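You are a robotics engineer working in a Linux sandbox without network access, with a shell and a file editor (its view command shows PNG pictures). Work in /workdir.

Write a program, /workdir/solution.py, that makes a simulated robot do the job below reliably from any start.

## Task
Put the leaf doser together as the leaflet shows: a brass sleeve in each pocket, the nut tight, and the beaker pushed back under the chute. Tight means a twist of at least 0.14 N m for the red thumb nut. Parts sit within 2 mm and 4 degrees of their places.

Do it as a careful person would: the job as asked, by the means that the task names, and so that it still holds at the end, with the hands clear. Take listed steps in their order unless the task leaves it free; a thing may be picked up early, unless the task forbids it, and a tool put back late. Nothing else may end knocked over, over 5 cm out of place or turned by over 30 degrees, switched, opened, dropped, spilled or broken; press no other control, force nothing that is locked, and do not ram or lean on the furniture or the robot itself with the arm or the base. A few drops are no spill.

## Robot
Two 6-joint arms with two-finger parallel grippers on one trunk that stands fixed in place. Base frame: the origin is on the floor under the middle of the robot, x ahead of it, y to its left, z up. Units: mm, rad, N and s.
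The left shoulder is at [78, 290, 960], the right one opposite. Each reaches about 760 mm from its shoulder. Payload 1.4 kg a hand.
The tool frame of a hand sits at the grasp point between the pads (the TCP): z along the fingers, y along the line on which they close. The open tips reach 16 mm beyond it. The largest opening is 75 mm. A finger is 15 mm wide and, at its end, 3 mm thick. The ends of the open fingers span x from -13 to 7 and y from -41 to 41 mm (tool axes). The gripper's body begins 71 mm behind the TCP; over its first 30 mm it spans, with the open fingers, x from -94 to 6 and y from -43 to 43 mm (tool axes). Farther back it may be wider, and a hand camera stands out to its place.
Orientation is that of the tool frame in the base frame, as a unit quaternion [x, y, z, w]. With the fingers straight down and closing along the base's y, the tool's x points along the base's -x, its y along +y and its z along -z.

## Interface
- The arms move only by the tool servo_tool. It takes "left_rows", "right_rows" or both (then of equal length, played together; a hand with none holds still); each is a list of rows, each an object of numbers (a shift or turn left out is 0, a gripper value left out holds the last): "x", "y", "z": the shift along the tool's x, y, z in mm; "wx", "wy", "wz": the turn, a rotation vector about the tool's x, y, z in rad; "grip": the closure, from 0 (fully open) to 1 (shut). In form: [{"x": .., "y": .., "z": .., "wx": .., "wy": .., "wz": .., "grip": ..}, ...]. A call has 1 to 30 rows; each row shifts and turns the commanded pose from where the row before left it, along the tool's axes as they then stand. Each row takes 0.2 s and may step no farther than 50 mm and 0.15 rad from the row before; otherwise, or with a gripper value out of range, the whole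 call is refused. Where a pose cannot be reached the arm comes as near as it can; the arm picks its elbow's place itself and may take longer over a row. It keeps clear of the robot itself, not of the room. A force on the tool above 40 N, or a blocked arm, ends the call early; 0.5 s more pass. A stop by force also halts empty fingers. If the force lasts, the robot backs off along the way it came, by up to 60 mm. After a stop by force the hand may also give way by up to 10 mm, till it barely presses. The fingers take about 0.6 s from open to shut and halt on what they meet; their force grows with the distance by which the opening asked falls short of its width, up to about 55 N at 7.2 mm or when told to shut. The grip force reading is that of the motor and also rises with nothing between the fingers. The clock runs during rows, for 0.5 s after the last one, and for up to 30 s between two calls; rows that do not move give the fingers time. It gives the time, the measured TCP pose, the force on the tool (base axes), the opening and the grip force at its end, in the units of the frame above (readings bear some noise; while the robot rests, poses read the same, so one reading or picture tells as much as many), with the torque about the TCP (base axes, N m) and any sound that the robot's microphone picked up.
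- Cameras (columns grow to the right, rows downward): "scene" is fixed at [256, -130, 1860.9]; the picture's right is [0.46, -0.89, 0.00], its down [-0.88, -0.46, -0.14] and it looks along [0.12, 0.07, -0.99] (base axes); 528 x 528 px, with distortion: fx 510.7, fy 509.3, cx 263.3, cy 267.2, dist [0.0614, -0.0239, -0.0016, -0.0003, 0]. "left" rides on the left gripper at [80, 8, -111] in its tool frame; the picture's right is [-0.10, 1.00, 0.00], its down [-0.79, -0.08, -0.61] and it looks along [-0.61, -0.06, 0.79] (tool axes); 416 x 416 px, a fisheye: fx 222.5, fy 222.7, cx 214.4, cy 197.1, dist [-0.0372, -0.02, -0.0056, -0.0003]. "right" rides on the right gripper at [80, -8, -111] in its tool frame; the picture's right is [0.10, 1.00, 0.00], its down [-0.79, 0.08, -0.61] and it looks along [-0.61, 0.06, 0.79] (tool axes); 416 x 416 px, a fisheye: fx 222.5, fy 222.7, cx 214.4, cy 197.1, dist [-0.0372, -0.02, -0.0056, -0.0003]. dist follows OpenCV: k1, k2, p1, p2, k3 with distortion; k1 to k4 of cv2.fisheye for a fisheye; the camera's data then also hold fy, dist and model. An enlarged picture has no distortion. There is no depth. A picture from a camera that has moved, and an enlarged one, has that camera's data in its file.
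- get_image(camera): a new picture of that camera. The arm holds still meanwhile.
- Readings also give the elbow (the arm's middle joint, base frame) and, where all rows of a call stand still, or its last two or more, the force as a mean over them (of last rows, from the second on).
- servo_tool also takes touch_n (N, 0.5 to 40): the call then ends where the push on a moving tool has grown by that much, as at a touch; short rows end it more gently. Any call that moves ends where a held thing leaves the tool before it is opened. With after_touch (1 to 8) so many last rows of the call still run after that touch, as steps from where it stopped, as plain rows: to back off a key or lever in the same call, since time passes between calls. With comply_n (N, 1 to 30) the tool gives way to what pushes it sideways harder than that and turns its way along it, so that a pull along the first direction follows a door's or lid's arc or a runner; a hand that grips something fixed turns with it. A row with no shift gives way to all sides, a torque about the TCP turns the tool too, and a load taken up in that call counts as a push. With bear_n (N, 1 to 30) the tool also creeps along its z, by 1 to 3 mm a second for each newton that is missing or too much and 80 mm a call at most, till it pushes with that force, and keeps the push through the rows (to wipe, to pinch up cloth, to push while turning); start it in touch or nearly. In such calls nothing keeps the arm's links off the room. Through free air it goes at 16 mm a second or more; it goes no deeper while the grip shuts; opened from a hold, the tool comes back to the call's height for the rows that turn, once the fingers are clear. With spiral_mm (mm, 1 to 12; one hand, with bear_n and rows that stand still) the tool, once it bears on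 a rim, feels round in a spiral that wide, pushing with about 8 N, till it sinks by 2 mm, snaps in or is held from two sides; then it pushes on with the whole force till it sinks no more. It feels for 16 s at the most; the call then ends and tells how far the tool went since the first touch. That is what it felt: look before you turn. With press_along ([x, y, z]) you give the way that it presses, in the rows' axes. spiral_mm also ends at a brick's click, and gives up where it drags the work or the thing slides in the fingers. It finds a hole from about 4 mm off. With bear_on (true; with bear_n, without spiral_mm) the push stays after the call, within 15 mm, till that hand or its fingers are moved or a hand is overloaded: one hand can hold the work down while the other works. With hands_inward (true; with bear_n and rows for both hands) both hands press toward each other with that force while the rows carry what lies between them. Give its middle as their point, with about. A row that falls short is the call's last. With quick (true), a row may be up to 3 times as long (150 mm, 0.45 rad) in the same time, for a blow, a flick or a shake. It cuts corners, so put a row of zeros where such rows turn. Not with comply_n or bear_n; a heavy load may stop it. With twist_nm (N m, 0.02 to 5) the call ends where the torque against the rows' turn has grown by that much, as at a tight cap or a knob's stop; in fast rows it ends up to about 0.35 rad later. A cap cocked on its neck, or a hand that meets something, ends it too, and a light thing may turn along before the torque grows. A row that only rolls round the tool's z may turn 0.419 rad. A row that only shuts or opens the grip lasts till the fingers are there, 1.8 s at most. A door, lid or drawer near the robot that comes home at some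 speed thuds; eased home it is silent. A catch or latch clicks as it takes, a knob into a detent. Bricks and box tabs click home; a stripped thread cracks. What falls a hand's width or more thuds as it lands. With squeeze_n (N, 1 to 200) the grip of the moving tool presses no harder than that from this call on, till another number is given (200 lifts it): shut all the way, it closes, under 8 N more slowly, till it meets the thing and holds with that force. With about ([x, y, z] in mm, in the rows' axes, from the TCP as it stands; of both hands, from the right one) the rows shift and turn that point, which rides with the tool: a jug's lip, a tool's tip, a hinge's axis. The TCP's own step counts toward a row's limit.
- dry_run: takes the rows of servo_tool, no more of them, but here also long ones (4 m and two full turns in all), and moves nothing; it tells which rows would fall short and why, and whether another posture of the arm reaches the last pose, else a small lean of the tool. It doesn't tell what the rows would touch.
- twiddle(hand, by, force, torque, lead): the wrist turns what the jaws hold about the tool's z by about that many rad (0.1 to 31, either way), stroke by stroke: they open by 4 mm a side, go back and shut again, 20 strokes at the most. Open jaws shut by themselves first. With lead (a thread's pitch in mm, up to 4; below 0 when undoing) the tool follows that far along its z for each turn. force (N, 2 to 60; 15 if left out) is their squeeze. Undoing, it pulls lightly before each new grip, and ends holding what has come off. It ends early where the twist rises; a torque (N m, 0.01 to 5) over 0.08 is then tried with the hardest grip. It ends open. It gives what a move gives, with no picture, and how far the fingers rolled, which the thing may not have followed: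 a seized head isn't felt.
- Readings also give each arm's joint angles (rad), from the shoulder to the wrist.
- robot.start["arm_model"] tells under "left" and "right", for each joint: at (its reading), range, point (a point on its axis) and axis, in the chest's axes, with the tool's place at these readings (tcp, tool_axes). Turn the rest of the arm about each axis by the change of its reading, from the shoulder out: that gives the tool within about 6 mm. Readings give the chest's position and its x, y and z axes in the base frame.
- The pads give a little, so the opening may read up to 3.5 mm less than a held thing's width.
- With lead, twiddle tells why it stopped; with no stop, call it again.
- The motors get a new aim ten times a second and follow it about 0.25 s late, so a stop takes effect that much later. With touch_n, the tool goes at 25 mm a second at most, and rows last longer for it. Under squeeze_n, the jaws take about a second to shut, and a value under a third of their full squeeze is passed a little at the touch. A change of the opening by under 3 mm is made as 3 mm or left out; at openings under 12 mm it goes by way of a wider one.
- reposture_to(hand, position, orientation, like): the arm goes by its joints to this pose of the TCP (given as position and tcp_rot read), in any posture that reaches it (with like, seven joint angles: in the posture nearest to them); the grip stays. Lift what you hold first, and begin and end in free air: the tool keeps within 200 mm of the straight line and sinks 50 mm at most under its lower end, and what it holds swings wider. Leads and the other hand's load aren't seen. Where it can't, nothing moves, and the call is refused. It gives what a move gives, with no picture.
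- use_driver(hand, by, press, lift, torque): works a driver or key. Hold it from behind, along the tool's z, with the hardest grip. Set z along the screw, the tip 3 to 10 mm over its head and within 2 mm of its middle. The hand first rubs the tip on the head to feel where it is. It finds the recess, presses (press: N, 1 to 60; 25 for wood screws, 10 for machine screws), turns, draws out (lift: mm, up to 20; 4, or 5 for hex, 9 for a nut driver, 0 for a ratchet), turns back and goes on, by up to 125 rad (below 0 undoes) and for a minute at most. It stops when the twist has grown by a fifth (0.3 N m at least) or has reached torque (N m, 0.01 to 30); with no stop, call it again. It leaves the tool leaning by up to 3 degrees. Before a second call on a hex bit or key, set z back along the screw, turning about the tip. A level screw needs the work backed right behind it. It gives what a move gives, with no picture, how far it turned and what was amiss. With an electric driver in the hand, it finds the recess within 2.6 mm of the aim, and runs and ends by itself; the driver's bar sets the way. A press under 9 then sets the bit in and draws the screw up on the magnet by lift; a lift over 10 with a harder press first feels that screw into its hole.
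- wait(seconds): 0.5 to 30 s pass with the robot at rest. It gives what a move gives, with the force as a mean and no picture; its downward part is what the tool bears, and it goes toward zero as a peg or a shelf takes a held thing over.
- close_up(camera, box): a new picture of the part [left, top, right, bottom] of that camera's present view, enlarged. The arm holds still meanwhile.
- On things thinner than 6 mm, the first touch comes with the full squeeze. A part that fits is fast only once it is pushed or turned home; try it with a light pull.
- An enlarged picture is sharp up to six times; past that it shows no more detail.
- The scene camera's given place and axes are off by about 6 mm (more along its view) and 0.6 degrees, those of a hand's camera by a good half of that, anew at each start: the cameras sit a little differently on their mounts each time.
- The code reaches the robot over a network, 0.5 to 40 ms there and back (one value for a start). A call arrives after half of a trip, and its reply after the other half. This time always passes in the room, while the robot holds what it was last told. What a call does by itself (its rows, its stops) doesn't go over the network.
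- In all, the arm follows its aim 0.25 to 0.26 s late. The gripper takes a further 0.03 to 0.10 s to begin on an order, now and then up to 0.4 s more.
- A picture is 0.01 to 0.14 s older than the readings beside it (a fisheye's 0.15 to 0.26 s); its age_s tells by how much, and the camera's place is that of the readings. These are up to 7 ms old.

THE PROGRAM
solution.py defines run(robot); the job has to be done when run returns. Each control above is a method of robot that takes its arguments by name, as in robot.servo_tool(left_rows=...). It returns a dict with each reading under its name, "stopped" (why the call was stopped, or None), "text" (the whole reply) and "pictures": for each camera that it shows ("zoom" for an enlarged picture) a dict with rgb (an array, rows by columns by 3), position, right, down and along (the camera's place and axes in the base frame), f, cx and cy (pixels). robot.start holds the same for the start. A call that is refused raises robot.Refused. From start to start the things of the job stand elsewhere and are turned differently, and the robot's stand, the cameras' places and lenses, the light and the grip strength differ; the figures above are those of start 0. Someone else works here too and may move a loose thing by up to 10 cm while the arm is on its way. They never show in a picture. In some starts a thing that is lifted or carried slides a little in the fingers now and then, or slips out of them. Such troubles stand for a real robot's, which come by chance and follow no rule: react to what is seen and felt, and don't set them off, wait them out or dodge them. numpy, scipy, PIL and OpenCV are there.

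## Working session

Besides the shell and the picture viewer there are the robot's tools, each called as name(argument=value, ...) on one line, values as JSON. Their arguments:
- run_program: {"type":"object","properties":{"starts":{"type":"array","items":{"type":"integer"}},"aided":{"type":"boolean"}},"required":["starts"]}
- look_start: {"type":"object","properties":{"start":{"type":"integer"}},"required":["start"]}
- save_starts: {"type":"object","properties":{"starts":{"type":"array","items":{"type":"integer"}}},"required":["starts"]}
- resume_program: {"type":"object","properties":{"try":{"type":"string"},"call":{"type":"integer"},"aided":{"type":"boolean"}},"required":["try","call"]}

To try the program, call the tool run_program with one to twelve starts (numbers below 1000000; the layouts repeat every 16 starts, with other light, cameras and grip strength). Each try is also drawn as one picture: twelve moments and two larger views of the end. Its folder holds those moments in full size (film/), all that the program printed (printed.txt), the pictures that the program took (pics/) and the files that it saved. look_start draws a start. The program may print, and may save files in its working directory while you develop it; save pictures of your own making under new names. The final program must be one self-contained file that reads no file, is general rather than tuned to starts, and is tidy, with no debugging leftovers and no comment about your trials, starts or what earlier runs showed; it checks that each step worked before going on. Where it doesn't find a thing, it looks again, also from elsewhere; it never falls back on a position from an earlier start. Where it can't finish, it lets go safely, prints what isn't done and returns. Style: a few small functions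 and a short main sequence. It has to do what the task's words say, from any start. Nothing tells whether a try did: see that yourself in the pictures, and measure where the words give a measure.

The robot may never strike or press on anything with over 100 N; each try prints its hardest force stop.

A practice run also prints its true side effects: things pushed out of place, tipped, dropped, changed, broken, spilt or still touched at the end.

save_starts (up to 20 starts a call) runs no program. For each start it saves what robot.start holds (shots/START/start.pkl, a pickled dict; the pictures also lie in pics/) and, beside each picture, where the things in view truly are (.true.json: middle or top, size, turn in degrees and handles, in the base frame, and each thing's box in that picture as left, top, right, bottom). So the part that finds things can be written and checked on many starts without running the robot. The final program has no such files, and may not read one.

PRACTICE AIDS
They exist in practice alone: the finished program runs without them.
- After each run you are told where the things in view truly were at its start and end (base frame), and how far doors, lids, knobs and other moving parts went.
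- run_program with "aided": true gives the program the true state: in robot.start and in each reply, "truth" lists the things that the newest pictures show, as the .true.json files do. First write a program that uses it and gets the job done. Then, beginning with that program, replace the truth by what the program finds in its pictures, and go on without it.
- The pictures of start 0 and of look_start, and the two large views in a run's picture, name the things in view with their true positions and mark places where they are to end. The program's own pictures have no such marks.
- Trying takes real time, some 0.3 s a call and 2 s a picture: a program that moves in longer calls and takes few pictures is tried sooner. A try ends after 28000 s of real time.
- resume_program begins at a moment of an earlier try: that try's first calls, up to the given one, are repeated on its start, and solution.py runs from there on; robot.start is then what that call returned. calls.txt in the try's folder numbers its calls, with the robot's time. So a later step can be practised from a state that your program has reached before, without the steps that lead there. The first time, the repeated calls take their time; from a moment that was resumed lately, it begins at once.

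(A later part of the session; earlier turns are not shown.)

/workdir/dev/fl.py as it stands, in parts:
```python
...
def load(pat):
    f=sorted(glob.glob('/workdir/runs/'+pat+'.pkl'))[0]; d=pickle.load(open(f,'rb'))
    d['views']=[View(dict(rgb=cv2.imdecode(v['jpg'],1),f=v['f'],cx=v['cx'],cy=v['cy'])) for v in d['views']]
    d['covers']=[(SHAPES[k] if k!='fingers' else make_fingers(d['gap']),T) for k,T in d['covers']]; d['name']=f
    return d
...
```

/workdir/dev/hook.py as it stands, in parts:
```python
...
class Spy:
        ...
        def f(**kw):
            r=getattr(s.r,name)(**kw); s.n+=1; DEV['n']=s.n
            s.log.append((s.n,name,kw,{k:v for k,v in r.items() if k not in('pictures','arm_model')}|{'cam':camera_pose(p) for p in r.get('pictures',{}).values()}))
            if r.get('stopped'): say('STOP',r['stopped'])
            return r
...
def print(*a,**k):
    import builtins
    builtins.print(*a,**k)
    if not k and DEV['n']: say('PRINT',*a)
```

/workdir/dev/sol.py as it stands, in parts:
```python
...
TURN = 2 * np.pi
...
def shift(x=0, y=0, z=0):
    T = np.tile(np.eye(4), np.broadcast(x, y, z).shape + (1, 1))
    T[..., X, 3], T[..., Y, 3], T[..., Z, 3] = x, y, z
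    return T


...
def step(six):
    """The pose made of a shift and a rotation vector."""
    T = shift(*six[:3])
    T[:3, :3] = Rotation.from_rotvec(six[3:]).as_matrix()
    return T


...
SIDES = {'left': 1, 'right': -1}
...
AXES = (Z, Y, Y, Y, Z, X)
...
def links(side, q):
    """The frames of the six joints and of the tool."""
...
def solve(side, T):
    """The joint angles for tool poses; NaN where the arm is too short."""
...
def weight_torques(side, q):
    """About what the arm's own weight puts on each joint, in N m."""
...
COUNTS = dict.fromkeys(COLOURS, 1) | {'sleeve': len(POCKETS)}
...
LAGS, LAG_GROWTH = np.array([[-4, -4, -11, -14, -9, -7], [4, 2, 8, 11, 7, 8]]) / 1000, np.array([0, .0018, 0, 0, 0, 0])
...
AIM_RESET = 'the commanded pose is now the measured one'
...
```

```bash
cd /workdir && export OMP_NUM_THREADS=1; cat > dev/lagfit.py <<'E'
import sys,glob,pickle,re
exec(open('/workdir/dev/sol.py').read())
np.set_printoptions(precision=1,suppress=True,linewidth=200)
def qof(r,n):
    s=SIDES[n]; q=np.array(r[n+'_joint angles'])[[0,1,3,4,5,6]]-(0,0,0,0,TURN/4,0); return q*(-s,1,1,1,s,-s)
D=[]
for d in sorted(glob.glob('/workdir/runs/03*')):
    try: L=pickle.load(open(d+'/log.pkl','rb')); st=pickle.load(open(d+'/start.pkl','rb'))
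    except Exception: continue
    lines=[l for l in open(d+'/log.txt') if ' fit ' not in l]; tag={}; kind=''
    for i,a in enumerate(lines):
        if ' plan ' in a: kind=a.split()[2]
        if ' app ' in a:
            b=next((x for x in lines[i+1:] if ' app ' not in x),'x x').split()[1]
            if b in('HIGH','HOVER','taken'): tag[int(a[:3])]=(b,kind)
    aim={n:links(SIDES[n],qof(st,n))[-1] for n in SIDES}
    for n,name,kw,r in L:
        if name=='reposture_to':
            T=shift(*kw['position']); T[:3,:3]=Rotation.from_quat(kw['orientation']).as_matrix(); aim[kw['hand']]=T
        if name!='servo_tool': continue
        h='left' if 'left_rows' in kw else 'right'; qs=[]
        for row in kw[h+'_rows']:
            aim[h]=aim[h]@step(np.array([row[a] for a in('x','y','z','wx','wy','wz')])); qs.append(solve(SIDES[h],aim[h]))
        if AIM_RESET in (r.get('stopped') or ''): aim={n:links(SIDES[n],qof(r,n))[-1] for n in SIDES}; continue
        if n in tag and len(qs)>8:
            q=qof(r,h); D.append(dict(run=d[-2:],n=n,h=h,tag=tag[n][0],kind=tag[n][1],q=q,lag=qs[-1]-q,move=qs[-1]-qs[-7],F=np.array(r[h+'_contact_force']),tau=weight_torques(SIDES[h],q),
                arm=np.array([np.cross(links(SIDES[h],q)[-1][:3,3]-f[:3,3],(0,0,-9.81e-3))@f[:3,ax] for f,ax in zip(links(SIDES[h],q),AXES)])))
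pickle.dump(D,open('/tmp/D.pkl','wb')); print(len(D))
D=[x for x in D if norm(x['F'])<9]; kinds=list(COUNTS)
for j in (1,2,3):
    S=[x for x in D if abs(x['move'][j])>.004]
    A=np.array([[np.sign(x['move'][j]),np.sign(x['move'][j])*abs(x['tau'][j]),1,x['tau'][j]]+[x['arm'][j]*(x['tag']!='taken' and x['kind']==k) for k in kinds] for x in S]); y=np.array([x['lag'][j] for x in S])*1000
    c=np.linalg.solve(A.T@A+.01*np.eye(A.shape[1]),A.T@y); e=y-A@c
    print(j,len(S),c[:4],dict(zip(kinds,c[4:].round(1).tolist())),'rms %.1f'%e.std(),'worst',[(S[i]['run'],S[i]['n'],round(e[i])) for i in np.argsort(-abs(e))[:6]])
    print('   per run/arm',{k:round(float(np.mean([e[i] for i,x in enumerate(S) if x['run']+x['h'][0]==k])),1) for k in sorted({x['run']+x['h'][0] for x in S})})
D=pickle.load(open('/tmp/D.pkl','rb')); print(sorted([(round(norm(x['F']),1),x['run'],x['n']) for x in D])[-8:])
E
python3 dev/lagfit.py | sed 's/np.float64//g'
```

```text
300
1 299 [ 26.7  -0.9 -18.1   1.6] {'lid': -2.2, 'wheel': -3.2, 'cover': -2.5, 'nut': -1.0, 'beaker': 0.0, 'hopper': -3.6, 'chute': -1.0, 'sleeve': -1.1} rms 6.1 worst [('60', 242, 33), ('57', 404, 29), ('57', 402, 28), ('49', 507, 28), ('57', 403, 27), ('57', 451, 19)]
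   per run/arm {'49l': -1.0, '49r': 4.7, '50l': -1.7, '50r': 0.8, '53l': -1.7, '53r': 0.7, '57l': -0.3, '57r': 6.2, '58l': -0.7, '58r': -2.4, '59l': 1.9, '59r': -2.4, '60l': -1.7, '60r': 0.8}
2 286 [10.7 -1.2 -6.2  1.6] {'lid': 5.0, 'wheel': -2.0, 'cover': -1.6, 'nut': 1.3, 'beaker': 1.9, 'hopper': 2.9, 'chute': 0.3, 'sleeve': 0.4} rms 6.5 worst [('60', 477, 26), ('59', 399, -21), ('49', 468, -17), ('60', 509, 17), ('50', 403, -17), ('59', 442, -16)]
   per run/arm {'49l': 1.9, '49r': -4.7, '50l': 1.4, '50r': -4.0, '53l': 2.2, '53r': 1.9, '57l': -1.6, '57r': 1.9, '58l': -3.0, '58r': 2.5, '59l': -1.4, '59r': -4.3, '60l': 3.3, '60r': 0.4}
3 299 [ 6.5  4.9 -3.8 -0.4] {'lid': -9.9, 'wheel': -19.7, 'cover': -12.5, 'nut': -1.0, 'beaker': -7.1, 'hopper': -20.8, 'chute': -5.3, 'sleeve': -3.6} rms 8.1 worst [('60', 501, -41), ('60', 500, -36), ('60', 499, -35), ('60', 472, -26), ('60', 477, -25), ('58', 174, 19)]
   per run/arm {'49l': -0.2, '49r': 3.3, '50l': -2.0, '50r': 3.3, '53l': 1.4, '53r': -3.7, '57l': 2.9, '57r': -6.2, '58l': 2.7, '58r': 0.7, '59l': 1.8, '59r': 7.5, '60l': -5.1, '60r': -1.5}
[((6.2), '58', 168), ((6.3), '59', 422), ((6.4), '58', 254), ((6.5), '58', 77), ((6.8), '59', 204), ((7.3), '58', 80), ((8.0), '49', 507), ((26.3), '49', 560)]
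```

```bash
cd /workdir && export OMP_NUM_THREADS=1; cat > /tmp/o.py <<'E'
import pickle,numpy as np
np.set_printoptions(precision=2,suppress=True,linewidth=200)
D=pickle.load(open('/tmp/D.pkl','rb'))
for x in D:
    if (x['run'],x['n']) in [('60',242),('60',245),('57',402),('57',404),('57',409),('57',451),('60',499),('60',501),('60',472),('60',477),('60',509),('59',399),('49',468),('50',403),('53',159)]:
        print(x['run'],x['n'],x['tag'],x['kind'],x['h'][0],'q',x['q'],'lag',(x['lag']*1000).round(),'move',(x['move']*1000).round()[1:4],'F',x['F'],'tau',x['tau'][1:4])
E
python3 /tmp/o.py
```

```text
49 468 HOVER hopper r q [ 0.65  0.56  1.08  0.73  0.27 -0.25] lag [  4. -30.   0. -30.  10.   3.] move [ -29.  141. -113.] F [2.9 2.3 0.6] tau [10.01  5.78  1.04]
50 403 HIGH hopper r q [ 0.75  0.64  1.02  0.62  0.11 -0.07] lag [  1. -31.   1. -33.   9.   3.] move [-22. 113. -91.] F [2.3 3.4 0.6] tau [10.69  5.93  1.17]
53 159 HOVER sleeve r q [0.17 1.02 0.68 1.25 0.47 1.95] lag [  7.  -8.  21. -25.  13.   6.] move [ -32.  155. -122.] F [ 2.3 -0.1  1.5] tau [12.    5.16  0.36]
57 402 taken lid r q [-0.5   0.52  2.45 -0.57  0.65 -0.58] lag [  0.  42. -12. -30.  24.   3.] move [ 102.    0. -105.] F [-1.  -0.1  1.1] tau [6.87 2.91 0.96]
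57 404 taken lid r q [-0.5   0.53  2.44 -0.58  0.66 -0.59] lag [  1.  43. -16. -31.  23.   9.] move [ 103.    0. -106.] F [-1.4 -0.3  1.8] tau [6.94 2.89 0.96]
57 409 HIGH lid r q [ 0.43  0.41  1.29  0.46  0.07 -0.03] lag [ -4. -34.  32. -38.  25.   2.] move [-11.  88. -78.] F [4.1 1.4 1.2] tau [9.3  6.09 1.3 ]
57 451 taken beaker r q [-0.15  0.42  2.43 -0.27  0.71 -0.8 ] lag [ -1.  33.  -5. -14.  22.  -3.] move [  94.   16. -109.] F [ 0.  -1.2  1.8] tau [6.45 3.16 0.72]
59 399 taken hopper r q [ 0.02  1.04  1.3   0.05 -0.01 -0.05] lag [  2.  17. -23.  24.  10.   4.] move [  97. -111.   16.] F [-3.9 -0.4  2.1] tau [12.08  5.14  0.99]
60 242 HIGH cover r q [ 0.56  0.79  1.02  0.57  0.11 -0.08] lag [  0.   3.   8. -43.  13.   7.] move [-10.  79. -76.] F [-0.3 -1.  -1.9] tau [11.52  5.85  1.02]
60 245 HOVER cover r q [ 0.56  0.81  1.1   0.48  0.13 -0.07] lag [  1.   3.   4. -32.  13.   3.] move [  4.  88. -92.] F [ 0.1  0.3 -0.4] tau [11.61  5.82  1.02]
60 472 taken hopper l q [-0.43  0.43  1.44  0.32  0.06 -0.03] lag [ -8.  -2.  15. -42.   2.  28.] move [ 81. -56. -25.] F [-3.9  0.8 -0.6] tau [9.43 6.09 1.27]
60 477 HIGH hopper l q [-0.43  0.44  1.28  0.46  0.08 -0.04] lag [-10. -49.  44. -77.  13.  27.] move [-24.  86. -77.] F [ 3.1 -0.7  0.8] tau [9.48 6.08 1.27]
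60 499 taken lid l q [-1.17  1.21  1.17 -0.36  0.36  0.03] lag [  2.  26.  14. -53.  12.  45.] move [ 61. -17. -43.] F [-0.7  4.4  1.7] tau [12.98  5.48  1.4 ]
60 501 taken lid l q [-1.18  1.21  1.18 -0.37  0.37  0.04] lag [  4.  27.  13. -58.   8.  46.] move [ 61. -17. -43.] F [-2.1  2.8  1.3] tau [12.94  5.44  1.39]
60 509 HOVER lid l q [-0.46  0.43  1.31  0.41 -0.06  0.06] lag [-12. -44.  45. -53.  23.  30.] move [ -14.  114. -101.] F [ 3.5 -2.8  1.4] tau [9.46 6.13 1.32]
```

```bash
cd /workdir && export OMP_NUM_THREADS=1; cat > /tmp/o.py <<'E'
exec(open('/workdir/dev/sol.py').read())
import pickle
np.set_printoptions(precision=1,suppress=True,linewidth=200)
D=[x for x in pickle.load(open('/tmp/D.pkl','rb')) if norm(x['F'])<7.9]
LOAD=dict(lid=.5,wheel=1,cover=.65,nut=0,beaker=.25,hopper=1,chute=.2,sleeve=.15)
def ev(g1,g2,g3=0,load=0,clip=.03,show=False):
    E={}; S={}
    for x in D:
        s=S.setdefault(x['run']+x['h'],dict(f=np.zeros(6),p=np.zeros(6),b=np.zeros(6),key=None,n=0))
        key=(x['tag']=='taken',x['kind'])
        if key!=s['key'] or x['n']-s['n']>6: s['b']=np.zeros(6)
        first=key!=s['key'] or x['n']-s['n']>6
        s['key'],s['n']=key,x['n']
        way=np.where(x['move']>0,1,-1); nom=LAGS[(way+1)//2,range(6)]+way*LAG_GROWTH*abs(x['tau'])
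        if x['tag']!='taken': nom=nom-load*LOAD[x['kind']]*x['arm']*np.array([0,.0006,0,.011,0,0])
        left=x['lag']-(nom+way*s['f']+s['b']+s['p'])
        side=SIDES[x['h']]; e=norm((links(side,x['q'])[-1]-links(side,x['q']+left)[-1])[:3,3])
        E.setdefault(x['tag']+('1' if first else '2'),[]).append(e)
        l=left.clip(-clip,clip); s['f']+=g1*way*l; s['b']+=g2*l; s['p']+=g3*l
    return ' '.join('%s %.1f/%.1f'%(k,np.sqrt(np.mean(np.square(v))),max(v)) for k,v in sorted(E.items()))
print(np.array([x['arm'] for x in D]).mean(0))
for a in [(0,0),(0,.4),(0,.7),(.2,0),(.4,0),(.6,0),(.2,.3),(.3,.3),(.2,.5),(.1,.5),(.15,.3,.15),(0,.3,.3),(0,.3,.3,1),(.2,.3,0,1),(.15,.3,.15,1),(.25,.2,.25,1),(.25,0,.25,1),(.25,0,.25,0)]: print(a,ev(*a))
E
python3 /tmp/o.py
```

```text
[ 0.   4.8  3.2  1.2  0.  -0. ]
(0, 0) HIGH1 9.5/24.1 HOVER1 3.4/3.4 HOVER2 10.0/23.6 taken1 4.2/7.8 taken2 5.0/8.5
(0, 0.4) HIGH1 9.5/24.1 HOVER1 3.4/3.4 HOVER2 7.1/21.2 taken1 4.2/7.8 taken2 3.2/7.1
(0, 0.7) HIGH1 9.5/24.1 HOVER1 3.4/3.4 HOVER2 5.7/24.5 taken1 4.2/7.8 taken2 2.7/7.7
(0.2, 0) HIGH1 8.6/22.7 HOVER1 2.2/2.2 HOVER2 7.4/18.1 taken1 5.0/12.6 taken2 4.7/10.4
(0.4, 0) HIGH1 9.0/22.2 HOVER1 2.8/2.8 HOVER2 6.1/15.1 taken1 6.1/13.5 taken2 4.7/11.4
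(0.6, 0) HIGH1 9.3/21.9 HOVER1 3.5/3.5 HOVER2 5.0/14.5 taken1 7.0/15.4 taken2 4.7/12.7
(0.2, 0.3) HIGH1 8.5/22.8 HOVER1 2.4/2.4 HOVER2 5.4/14.7 taken1 4.8/12.4 taken2 3.4/10.9
(0.3, 0.3) HIGH1 8.7/22.6 HOVER1 2.8/2.8 HOVER2 4.8/12.3 taken1 5.3/13.2 taken2 3.4/10.8
(0.2, 0.5) HIGH1 8.6/22.9 HOVER1 2.5/2.5 HOVER2 4.5/16.9 taken1 4.7/12.2 taken2 3.0/11.2
(0.1, 0.5) HIGH1 8.5/23.1 HOVER1 2.2/2.2 HOVER2 5.2/19.5 taken1 4.1/10.5 taken2 2.9/10.0
(0.15, 0.3, 0.15) HIGH1 8.2/22.5 HOVER1 1.4/1.4 HOVER2 4.9/17.1 taken1 4.8/14.5 taken2 2.8/8.6
(0, 0.3, 0.3) HIGH1 8.3/22.6 HOVER1 2.9/2.9 HOVER2 5.5/22.8 taken1 5.2/17.5 taken2 3.0/10.1
(0, 0.3, 0.3, 1) HIGH1 6.9/17.5 HOVER1 2.8/2.8 HOVER2 5.0/21.5 taken1 4.6/15.8 taken2 2.9/9.0
(0.2, 0.3, 0, 1) HIGH1 7.0/17.3 HOVER1 2.1/2.1 HOVER2 4.6/12.9 taken1 4.5/11.2 taken2 3.4/10.5
(0.15, 0.3, 0.15, 1) HIGH1 6.7/19.1 HOVER1 1.1/1.1 HOVER2 4.3/15.8 taken1 4.2/13.2 taken2 2.8/8.1
(0.25, 0.2, 0.25, 1) HIGH1 6.9/19.8 HOVER1 0.8/0.8 HOVER2 3.9/16.0 taken1 4.9/13.8 taken2 2.7/9.0
(0.25, 0, 0.25, 1) HIGH1 7.0/20.3 HOVER1 0.8/0.8 HOVER2 4.4/13.2 taken1 5.3/14.1 taken2 3.3/11.1
(0.25, 0, 0.25, 0) HIGH1 8.4/21.8 HOVER1 1.2/1.2 HOVER2 5.1/14.0 taken1 6.2/16.6 taken2 3.5/10.5
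```

```bash
cd /workdir && export OMP_NUM_THREADS=1; cat > dev/lagfit.py <<'E'
import sys,glob,pickle,re
exec(open('/workdir/dev/sol.py').read())
np.set_printoptions(precision=1,suppress=True,linewidth=200)
def qof(r,n):
    s=SIDES[n]; q=np.array(r[n+'_joint angles'])[[0,1,3,4,5,6]]-(0,0,0,0,TURN/4,0); return q*(-s,1,1,1,s,-s)
D=[]
for d in sorted(glob.glob('/workdir/runs/03*')):
    try: L=pickle.load(open(d+'/log.pkl','rb')); st=pickle.load(open(d+'/start.pkl','rb'))
    except Exception: continue
    lines=[l for l in open(d+'/log.txt') if ' fit ' not in l and l[:3].strip().isdigit()]; tag={}; kind=''; kinds={}
    for i,a in enumerate(lines):
        n=int(a[:3]); w=a.split()
        if w[1]=='plan': kinds[n]=w[2]
        if w[1]=='=====' and w[2]=='tighten' or w[1]=='push': kinds[n]='skip'
        if w[1]=='app':
            b=next((x for x in lines[i+1:] if ' app ' not in x),'x x').split()[1]; tag[n]=b
        if w[1]=='DOWN': tag[n]='DOWN'
        if w[1]=='taken': tag[n-1]='lift'
    aim={n:links(SIDES[n],qof(st,n))[-1] for n in SIDES}
    for n,name,kw,r in L:
        kind=kinds.get(n-1,kind)
        if name=='reposture_to':
            T=shift(*kw['position']); T[:3,:3]=Rotation.from_quat(kw['orientation']).as_matrix(); aim[kw['hand']]=T
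        if name!='servo_tool': continue
        h='left' if 'left_rows' in kw else 'right'; qs=[solve(SIDES[h],aim[h])]
        for row in kw[h+'_rows']:
            aim[h]=aim[h]@step(np.array([row[a] for a in('x','y','z','wx','wy','wz')])); qs.append(solve(SIDES[h],aim[h]))
        if AIM_RESET in (r.get('stopped') or ''): aim={n:links(SIDES[n],qof(r,n))[-1] for n in SIDES}; continue
        t=tag.get(n,'move')
        if kind!='skip' and t in('HIGH','HOVER','taken','lift','move') and len(qs)>6:
            q=qof(r,h); D.append(dict(run=d[-2:],n=n,h=h,tag=t,kind=kind,held=r[h+'_gripper_force']>8 and r[h+'_finger_gap']>1.5,q=q,lag=qs[-1]-q,move=qs[-1]-qs[-7],speed=abs(qs[-3]-qs[-4]),F=np.array(r[h+'_contact_force']),tau=weight_torques(SIDES[h],q),
                arm=np.array([np.cross(links(SIDES[h],q)[-1][:3,3]-f[:3,3],(0,0,-9.81e-3))@f[:3,ax] for f,ax in zip(links(SIDES[h],q),AXES)])))
pickle.dump(D,open('/tmp/D.pkl','wb')); print(len(D))
kinds=list(COUNTS)
for slow in (1,0):
  for j in range(6):
    S=[x for x in D if abs(x['move'][j])>.012 and norm(x['F'])<7.9 and (x['speed'].max()<.05)==slow]
    A=np.array([[np.sign(x['move'][j]),np.sign(x['move'][j])*abs(x['tau'][j]),1,x['tau'][j]]+[x['arm'][j]*(x['held'] and x['kind']==k) for k in kinds] for x in S]); y=np.array([x['lag'][j] for x in S])*1000
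    c=np.linalg.solve(A.T@A+.05*np.eye(A.shape[1]),A.T@y); e=y-A@c
    print(slow,j,len(S),c[:4],dict(zip(kinds,c[4:].round(1).tolist())) if 0<j<4 else '','rms %.1f'%e.std())
    if slow: print('     fric per arm',[round(float(np.mean([e[i]*A[i,0] for i,x in enumerate(S) if x['run']+x['h'][0]==k])),0) for k in sorted({x['run']+x['h'][0] for x in S})])
E
python3 dev/lagfit.py | sed 's/np.float64//g'
```

```text
1261
1 0 347 [2.3 0.  0.9 0. ]  rms 5.8
     fric per arm [-1.0, 2.0, -2.0, 2.0, -0.0, 5.0, -0.0, 4.0, 1.0, 4.0, 1.0, 3.0, 0.0, 0.0]
1 1 771 [ 2.4  1.6  6.3 -0.8] {'lid': -1.5, 'wheel': -2.7, 'cover': -2.2, 'nut': -1.1, 'beaker': -0.5, 'hopper': -3.0, 'chute': -1.0, 'sleeve': -1.0} rms 9.2
     fric per arm [-1.0, 1.0, -2.0, 5.0, -2.0, -4.0, 0.0, 3.0, -0.0, -2.0, -0.0, -1.0, 0.0, 2.0]
1 2 706 [-1.8  2.7  1.1  1.1] {'lid': 1.0, 'wheel': -5.6, 'cover': -5.1, 'nut': -1.9, 'beaker': -2.0, 'hopper': -1.2, 'chute': -3.2, 'sleeve': -3.3} rms 14.2
     fric per arm [-2.0, -3.0, 9.0, -7.0, -1.0, -5.0, -2.0, -1.0, -2.0, -4.0, 1.0, -1.0, -1.0, -0.0]
1 3 785 [ 8.4  4.  -8.1  3.9] {'lid': -12.1, 'wheel': -19.0, 'cover': -11.4, 'nut': -0.1, 'beaker': -4.0, 'hopper': -18.6, 'chute': -3.7, 'sleeve': -2.9} rms 12.4
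     fric per arm [-1.0, 1.0, -3.0, 3.0, 1.0, 1.0, -0.0, 1.0, 2.0, -0.0, 2.0, -4.0, 1.0, 2.0]
1 4 310 [ 8.8  4.3 -4.  -3.6]  rms 10.4
     fric per arm [-1.0, -1.0, 2.0, 1.0, -3.0, -6.0, -1.0, 2.0, -2.0, -1.0, -2.0, 1.0, -4.0, -4.0]
1 5 325 [ 6.8 -4.9  0.8  4. ]  rms 6.9
     fric per arm [2.0, 0.0, -1.0, -1.0, 3.0, 1.0, 1.0, 1.0, -1.0, -0.0, 0.0, 1.0, 3.0, 1.0]
0 0 315 [2.3 0.  0.9 0. ]  rms 6.2
0 1 430 [ 6.  -0.3  3.4  0.8] {'lid': -2.2, 'wheel': -2.6, 'cover': -2.8, 'nut': -0.8, 'beaker': 1.2, 'hopper': -4.7, 'chute': -0.6, 'sleeve': -0.9} rms 10.9
0 2 427 [-2.4  2.7  4.9 -0.2] {'lid': 3.9, 'wheel': -3.0, 'cover': 0.1, 'nut': -1.7, 'beaker': 2.2, 'hopper': 5.8, 'chute': -1.5, 'sleeve': -0.2} rms 14.9
0 3 418 [ 8.  -0.7 -9.3  0. ] {'lid': -6.7, 'wheel': -18.6, 'cover': -22.3, 'nut': 2.8, 'beaker': -8.1, 'hopper': -25.3, 'chute': -4.1, 'sleeve': -8.9} rms 14.5
0 4 285 [ 8.7 -0.5 -1.7  1.5]  rms 8.5
0 5 301 [  5.8  -4.9   0.8 -22.6]  rms 6.9
```

```bash
cd /workdir && export OMP_NUM_THREADS=1; cat > /tmp/o.py <<'E'
exec(open('/workdir/dev/sol.py').read())
import pickle
from scipy.optimize import minimize
np.set_printoptions(precision=2,suppress=True,linewidth=200)
D=[x for x in pickle.load(open('/tmp/D.pkl','rb')) if norm(x['F'])<7.9 and x['tag']!='move']
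for x in D:
    side=SIDES[x['h']]; x['J']=((links(side,x['q']+1e-4*np.eye(6))[-1]-links(side,x['q'])[-1])[:,:3,3]*1e4).T; x['way']=np.where(x['move']>0,1,-1)
LOAD=dict(lid=.55,wheel=1,cover=.75,nut=.15,beaker=.2,hopper=1,chute=.25,sleeve=.25)
def ev(p,mode,show=True):
    gf,gb,gl,keep,c1,c2,c3=p[:7]; L=LAGS.copy(); G=LAG_GROWTH.copy()
    if len(p)>7: L[:,1:4]+=np.reshape(p[7:13],(2,3))/100; G[1:4]+=np.array(p[13:16])/1000
    E={}; S={}
    for x in D:
        s=S.setdefault(x['run']+x['h'],dict(f=np.zeros(6),b=np.zeros(6),d=np.zeros((2,6)),tag=''))
        first=x['tag']!=s['tag']
        if x['tag']=='taken' and first: s['b']=np.zeros(6); s['d']=np.zeros((2,6))
        if x['tag']=='lift': s['b']*=keep
        s['tag']=x['tag']; way=x['way']; nom=L[(way+1)//2,range(6)]+way*G*abs(x['tau'])
        if x['tag']!='taken': nom=nom-LOAD[x['kind']]*x['arm']*np.array([0,c1*.0028,c2*.0035,c3*.019,0,0])
        left=x['lag']-(nom+way*s['f']+s['b']+s['d'][(way+1)//2,range(6)])
        if x['tag']=='lift':
            s['b'][1:4]+=gl*left[1:4]; continue
        E.setdefault(x['tag']+('2' if x['tag']=='taken' and not first else ''),[]).append(norm(x['J']@left))
        if mode==0: s['d'][(way+1)//2,range(6)]+=gb*left.clip(-.015,.015)
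        else: l=left.clip(-.03,.03); s['f']+=gf*way*l; s['b']+=gb*l
    if not show: return sum(np.mean(np.power(v,3))*w for v,w in ((E['HIGH'],.5),(E['HOVER'],1),(E['taken'],.5),(E['taken2'],.5)))
    return ' '.join('%s %.1f/%.1f'%(k,np.sqrt(np.mean(np.square(v))),max(v)) for k,v in sorted(E.items()))
print('now',ev((0,.4,.8,1,0,0,0),0))
for p in [(0,.5,0,0,1,1,1),(.15,.4,0,0,1,1,1),(.15,.4,.3,0,1,1,1),(.1,.5,.5,0,0,0,0),(.1,.5,.8,0,0,0,0)]: print(p,ev(p,1))
r=minimize(ev,(.1,.4,.3,0,1,1,1),args=(1,False),method='Powell',options=dict(maxfev=500)); print(r.x,ev(r.x,1))
r=minimize(ev,np.r_[r.x,np.zeros(9)],args=(1,False),method='BFGS',options=dict(maxiter=40)); print(r.x,ev(r.x,1))
f=lambda p,*a:ev(np.r_[p[:4],0,0,0,p[4:]],*a)
r=minimize(f,np.r_[.1,.5,.5,0,np.zeros(9)],args=(1,False),method='BFGS',options=dict(maxiter=40)); print('no load model',r.x,f(r.x,1))
E
python3 /tmp/o.py
```

```text
now HIGH 5.7/20.2 HOVER 4.3/13.8 taken 4.2/7.8 taken2 3.6/7.0
(0, 0.5, 0, 0, 1, 1, 1) HIGH 6.0/24.8 HOVER 4.5/17.8 taken 4.2/7.8 taken2 3.0/7.2
(0.15, 0.4, 0, 0, 1, 1, 1) HIGH 5.6/24.1 HOVER 3.8/12.5 taken 4.3/12.2 taken2 3.3/12.3
(0.15, 0.4, 0.3, 0, 1, 1, 1) HIGH 5.4/24.0 HOVER 3.5/12.7 taken 4.3/11.2 taken2 3.2/11.8
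(0.1, 0.5, 0.5, 0, 0, 0, 0) HIGH 6.1/17.0 HOVER 4.2/16.1 taken 4.0/9.8 taken2 2.9/10.1
(0.1, 0.5, 0.8, 0, 0, 0, 0) HIGH 5.4/20.0 HOVER 3.9/13.9 taken 4.0/9.3 taken2 2.9/10.1
[ 0.13  0.41  0.22  0.08  1.21 -0.98  1.46] HIGH 5.1/20.1 HOVER 3.5/12.4 taken 3.9/8.6 taken2 2.9/8.4
[ 0.05  0.58 -0.04  0.04  2.69 -1.6   1.95  1.83  0.24  0.11  0.4  -0.8  -0.14 -0.58  0.79 -5.31] HIGH 3.7/14.4 HOVER 2.8/8.2 taken 3.8/7.6 taken2 2.4/5.3
no load model [ 0.04  0.6   0.64  0.03 -0.84  1.15 -0.25  1.37 -0.18 -1.09 -1.83  0.55  4.1 ] HIGH 4.8/16.8 HOVER 3.4/10.8 taken 4.1/10.2 taken2 2.5/6.0
```

```bash
cd /workdir && export OMP_NUM_THREADS=1; grep -h -i "STOP" runs/0[23]*/log.txt | cut -c1-150 | sort | uniq -c | sort -rn | head -20; grep -v ' fit ' runs/030_start58/log.txt | grep -v " app " | awk '$1>=160 && $1<=235' | cut -c1-190
```

```text
      1 546 STOP stopped in row 11 (right hand): the force on the tool passed its limit at 42 N (the readings are from after the stop); the commanded pose is 
      1 526 STOP stopped in row 4 (right hand): the torque grew by the amount asked; the commanded pose is now the measured one
      1 496 STOP stopped in row 3 (right hand): the torque grew by the amount asked; the commanded pose is now the measured one
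      1 468 STOP stopped in row 6 (left hand): the torque grew by the amount asked; the commanded pose is now the measured one
      1 463 STOP stopped in row 6 (left hand): the torque grew by the amount asked; the commanded pose is now the measured one
      1 453 STOP stopped in row 14 (left hand): the held thing left the tool; the commanded pose is now the measured one
      1 446 STOP stopped in row 5 (right hand): the torque grew by the amount asked; the commanded pose is now the measured one
      1 417 STOP stopped in row 5 (right hand): the torque grew by the amount asked; the commanded pose is now the measured one
      1 412 STOP stopped in row 4 (right hand): the torque grew by the amount asked; the commanded pose is now the measured one
      1 402 STOP stopped in row 4 (right hand): the torque grew by the amount asked; the commanded pose is now the measured one
      1 398 STOP stopped in row 11 (left hand): the torque grew by the amount asked; the commanded pose is now the measured one
      1 396 STOP stopped in row 7 (right hand): the torque grew by the amount asked; the commanded pose is now the measured one
      1 392 STOP stopped in row 4 (right hand): the torque grew by the amount asked; the commanded pose is now the measured one
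      1 391 STOP stopped in row 5 (right hand): the torque grew by the amount asked; the commanded pose is now the measured one
      1 391 STOP stopped in row 12 (right hand): the torque grew by the amount asked; the commanded pose is now the measured one
      1 385 STOP stopped in row 3 (left hand): the torque grew by the amount asked; the commanded pose is now the measured one
      1 383 STOP stopped in row 8 (right hand): the torque grew by the amount asked; the commanded pose is now the measured one
      1 375 STOP stopped in row 3 (left hand): the torque grew by the amount asked; the commanded pose is now the measured one
      1 373 STOP stopped in row 5 (right hand): the torque grew by the amount asked; the commanded pose is now the measured one
      1 373 STOP stopped in row 4 (left hand): the torque grew by the amount asked; the commanded pose is now the measured one
160 STOP stopped in row 8 (left hand): the held thing left the tool; the commanded pose is now the measured one
160 PRINT stopped in row 8 (left hand): the held thing left the tool; the commanded pose is now the measured one
164 update 2s sleeve [498. 341. 745.] tilt 0 az 0 -> sleeve [524. 327. 744.] tilt 89 az 88 0.47 missing []
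164 plan sleeve left pitch 60 gap 51.8 stage False 1s
172 taken 28.3 [-1.2 -0.1  0.4 -0.2  2.4 -0.2]
176 HIGH [ 0.7  5.  31.9]
178 HOVER [-1.5  3.3 32.7]
180 PROBE [ 15.6 -17.1  34.9]
180 PRINT out of reach
184 SET [ 2.6  0.5 -0.4]
188 update 1s sleeve [493. 345. 745.] tilt 0 az 0 -> sleeve [492. 344. 744.] tilt 0 az -71 0.45 missing []
188 plan sleeve left pitch 60 gap 51.8 stage False 1s
194 taken 28.8 [ 2.  -0.1  1.  -0.1 -0.3 -0.3]
198 HIGH [ 1.3  0.6 40.4]
200 HOVER [-1.5  1.2 32.8]
202 PROBE [ 0.8 -0.3 22.7]
203 DOWN [ 1.9 -1.2 21. ] [-1.4, 1.1, 2.7]
206 END [-0.1  1.2 -0.1 -0.2  0.6  0. ]
206 ===== put the sleeve in place 7 154
208 update 2s sleeve [616. 341. 745.] tilt 0 az -135 -> sleeve [611. 338. 742.] tilt 0 az -157 0.58 missing []
208 plan sleeve left pitch 40 gap 51.8 stage sleeve [493. 345. 745.] tilt 0 az 0 9s
216 taken 28.6 [ 1.7  0.   2.1  0.2  0.2 -0.2]
219 SET [ 3.2  1.5 -1. ]
223 update 0s sleeve [493. 345. 745.] tilt 0 az 0 -> sleeve [493. 345. 744.] tilt 0 az -36 0.54 missing []
223 plan sleeve left pitch 60 gap 51.8 stage False 1s
229 taken 29.0 [ 2.7 -0.1  0.3 -0.1  0.3 -0.4]
233 HIGH [ 0.1  3.1 30. ]
235 HOVER [-1.5  0.8 29.7]
```

```bash
cd /workdir && export OMP_NUM_THREADS=1; cat > dev/slips.py <<'E'
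# slips.py GLOB: every loss of a held thing, with the way gone since the grip
import pickle,glob,sys,numpy as np
np.set_printoptions(precision=0,suppress=True,linewidth=200)
for d in sorted(glob.glob('/workdir/runs/'+sys.argv[1])):
    try: L=pickle.load(open(d+'/log.pkl','rb'))
    except Exception: continue
    g=None; grips=0; out=[]
    for n,name,kw,r in L:
        if name!='servo_tool': continue
        h='left' if 'left_rows' in kw else 'right'; rows=kw[h+'_rows']
        if rows[0].get('grip')==1 and kw.get('squeeze_n')==200: g=(n,r['time_s'],np.array(r[h+'_position']),r[h+'_finger_gap']); grips+=1
        if 'left the tool' in (r.get('stopped') or ''): out.append('#%d call %d gap %.0f: %.1fs, way %s'%(grips,n,g[3],r['time_s']-g[1],np.array(r[h+'_position'])-g[2]))
    print(d[14:],grips,'grips',*out,sep=' | ')
E
python3 dev/slips.py '0[23]*'; grep ' fit ' runs/030_start58/log.txt | awk '$1>=170 && $1<=235' | grep held | cut -c1-120
```

```text
020_start13 | 1 | grips
172   fit l held sleeve 0.63 [ 0.  -0.  -0.7 -0.1 -2.   0. ] sd [3.1 1.  2.5 1.7 4.6 1.7] -> [0.4 0.1 0.2 0.4 0.9 1.7]
176   fit l held sleeve 0.38 [-6.6  3.9 -2.4  3.7  5.  -0.2] sd [ 9.4  3.   7.5  5.2 13.8  5.2] -> [1.5 0.3 0.6 1.  3.  
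178   fit l held sleeve 0.36 [-3.4  0.8 -0.7  1.4  3.6 -0.2] sd [ 9.8  3.3  7.6  5.2 13.7  5.2] -> [1.5 0.3 0.5 1.  2.5 
180   fit l held sleeve 0.67 [ 28.1  -3.5   5.   -4.  -28.9   2.9] sd [ 9.9  3.3  7.6  5.2 13.7  5.2] -> [0.9 0.3 0.3 0.
194   fit l held sleeve 0.57 [-0.9  0.1  0.7  0.1  0.4  0. ] sd [3.  1.  2.5 1.7 4.6 1.7] -> [0.5 0.1 0.2 0.4 1.  1.7]
198   fit l held sleeve 0.68 [ 0.3 -0.1 -0.1  0.2  0.1 -0. ] sd [3.  0.9 2.5 1.7 4.6 1.7] -> [0.9 0.2 0.3 0.8 1.8 1.7]
200   fit l held sleeve 0.62 [ 0.1  0.1  0.1 -0.  -0.3  0. ] sd [3.  0.9 2.5 1.7 4.6 1.7] -> [1.  0.2 0.3 0.8 1.7 1.7]
202   fit l held sleeve 0.44 [ 0.4 -0.5  0.1  0.  -0.1  0.2] sd [0.7 0.6 1.  0.2 0.2 2.9] -> [0.3 0.3 0.1 0.1 0.1 0.4]
216   fit l held sleeve 0.63 [-0.3  0.   0.2  0.1  0.1 -0. ] sd [3.  0.9 2.5 1.7 4.6 1.7] -> [0.3 0.1 0.1 0.2 0.2 1.7]
229   fit l held sleeve 0.58 [-0.1  0.2  1.7  0.3 -0.1  0. ] sd [3.1 1.  2.5 1.7 4.6 1.7] -> [0.5 0.1 0.2 0.4 1.  1.7]
233   fit l held sleeve 0.56 [ 0.1 -0.1 -0.1 -0.1 -0.4 -0. ] sd [3.  0.9 2.5 1.7 4.6 1.7] -> [1.  0.2 0.3 0.7 1.7 1.7]
235   fit l held sleeve 0.57 [-0.1  0.   0.   0.1  0.   0. ] sd [3.  0.9 2.5 1.7 4.6 1.7] -> [2.1 0.4 0.5 0.8 2.1 1.7]Traceback (most recent call last):
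  File "/workdir/dev/slips.py", line 12, in <module>
    if 'left the tool' in (r.get('stopped') or ''): out.append('#%d call %d gap %.0f: %.1fs, way %s'%(grips,n,g[3],r['time_s']-g[1],np.array(r[h+'_position'])-g[2]))
                                                                                                              ~^^^
TypeError: 'NoneType' object is not subscriptable
```

```bash
cd /workdir && export OMP_NUM_THREADS=1; sed -i "s/and kw.get('squeeze_n')==200: g=/and kw.get('squeeze_n',200)==200: g=/; s/if 'left the tool' in/if g and 'left the tool' in/" dev/slips.py; python3 dev/slips.py '0[23]*'
```

```text
020_start13 | 1 | grips
021_start13 | 1 | grips
022_start13 | 8 | grips
022_start15 | 9 | grips
023_start0 | 9 | grips
023_start13 | 12 | grips | #9 call 453 gap 29: 551.0s, way [ 94. 159. 168.]
023_start15 | 13 | grips
023_start3 | 20 | grips
024_start13 | 0 | grips
025_start1 | 19 | grips
025_start39 | 17 | grips
025_start4 | 22 | grips
025_start9 | 24 | grips
028_start0 | 16 | grips
028_start2 | 16 | grips
028_start39 | 9 | grips
028_start5 | 15 | grips
030_start49 | 13 | grips
030_start50 | 10 | grips
030_start53 | 6 | grips
030_start57 | 12 | grips
030_start58 | 11 | grips | #6 call 160 gap 28: 4.9s, way [-87. 181.  52.]
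030_start59 | 13 | grips
030_start60 | 16 | grips | #6 call 162 gap 28: 2.3s, way [ 1. -0. 36.]
```

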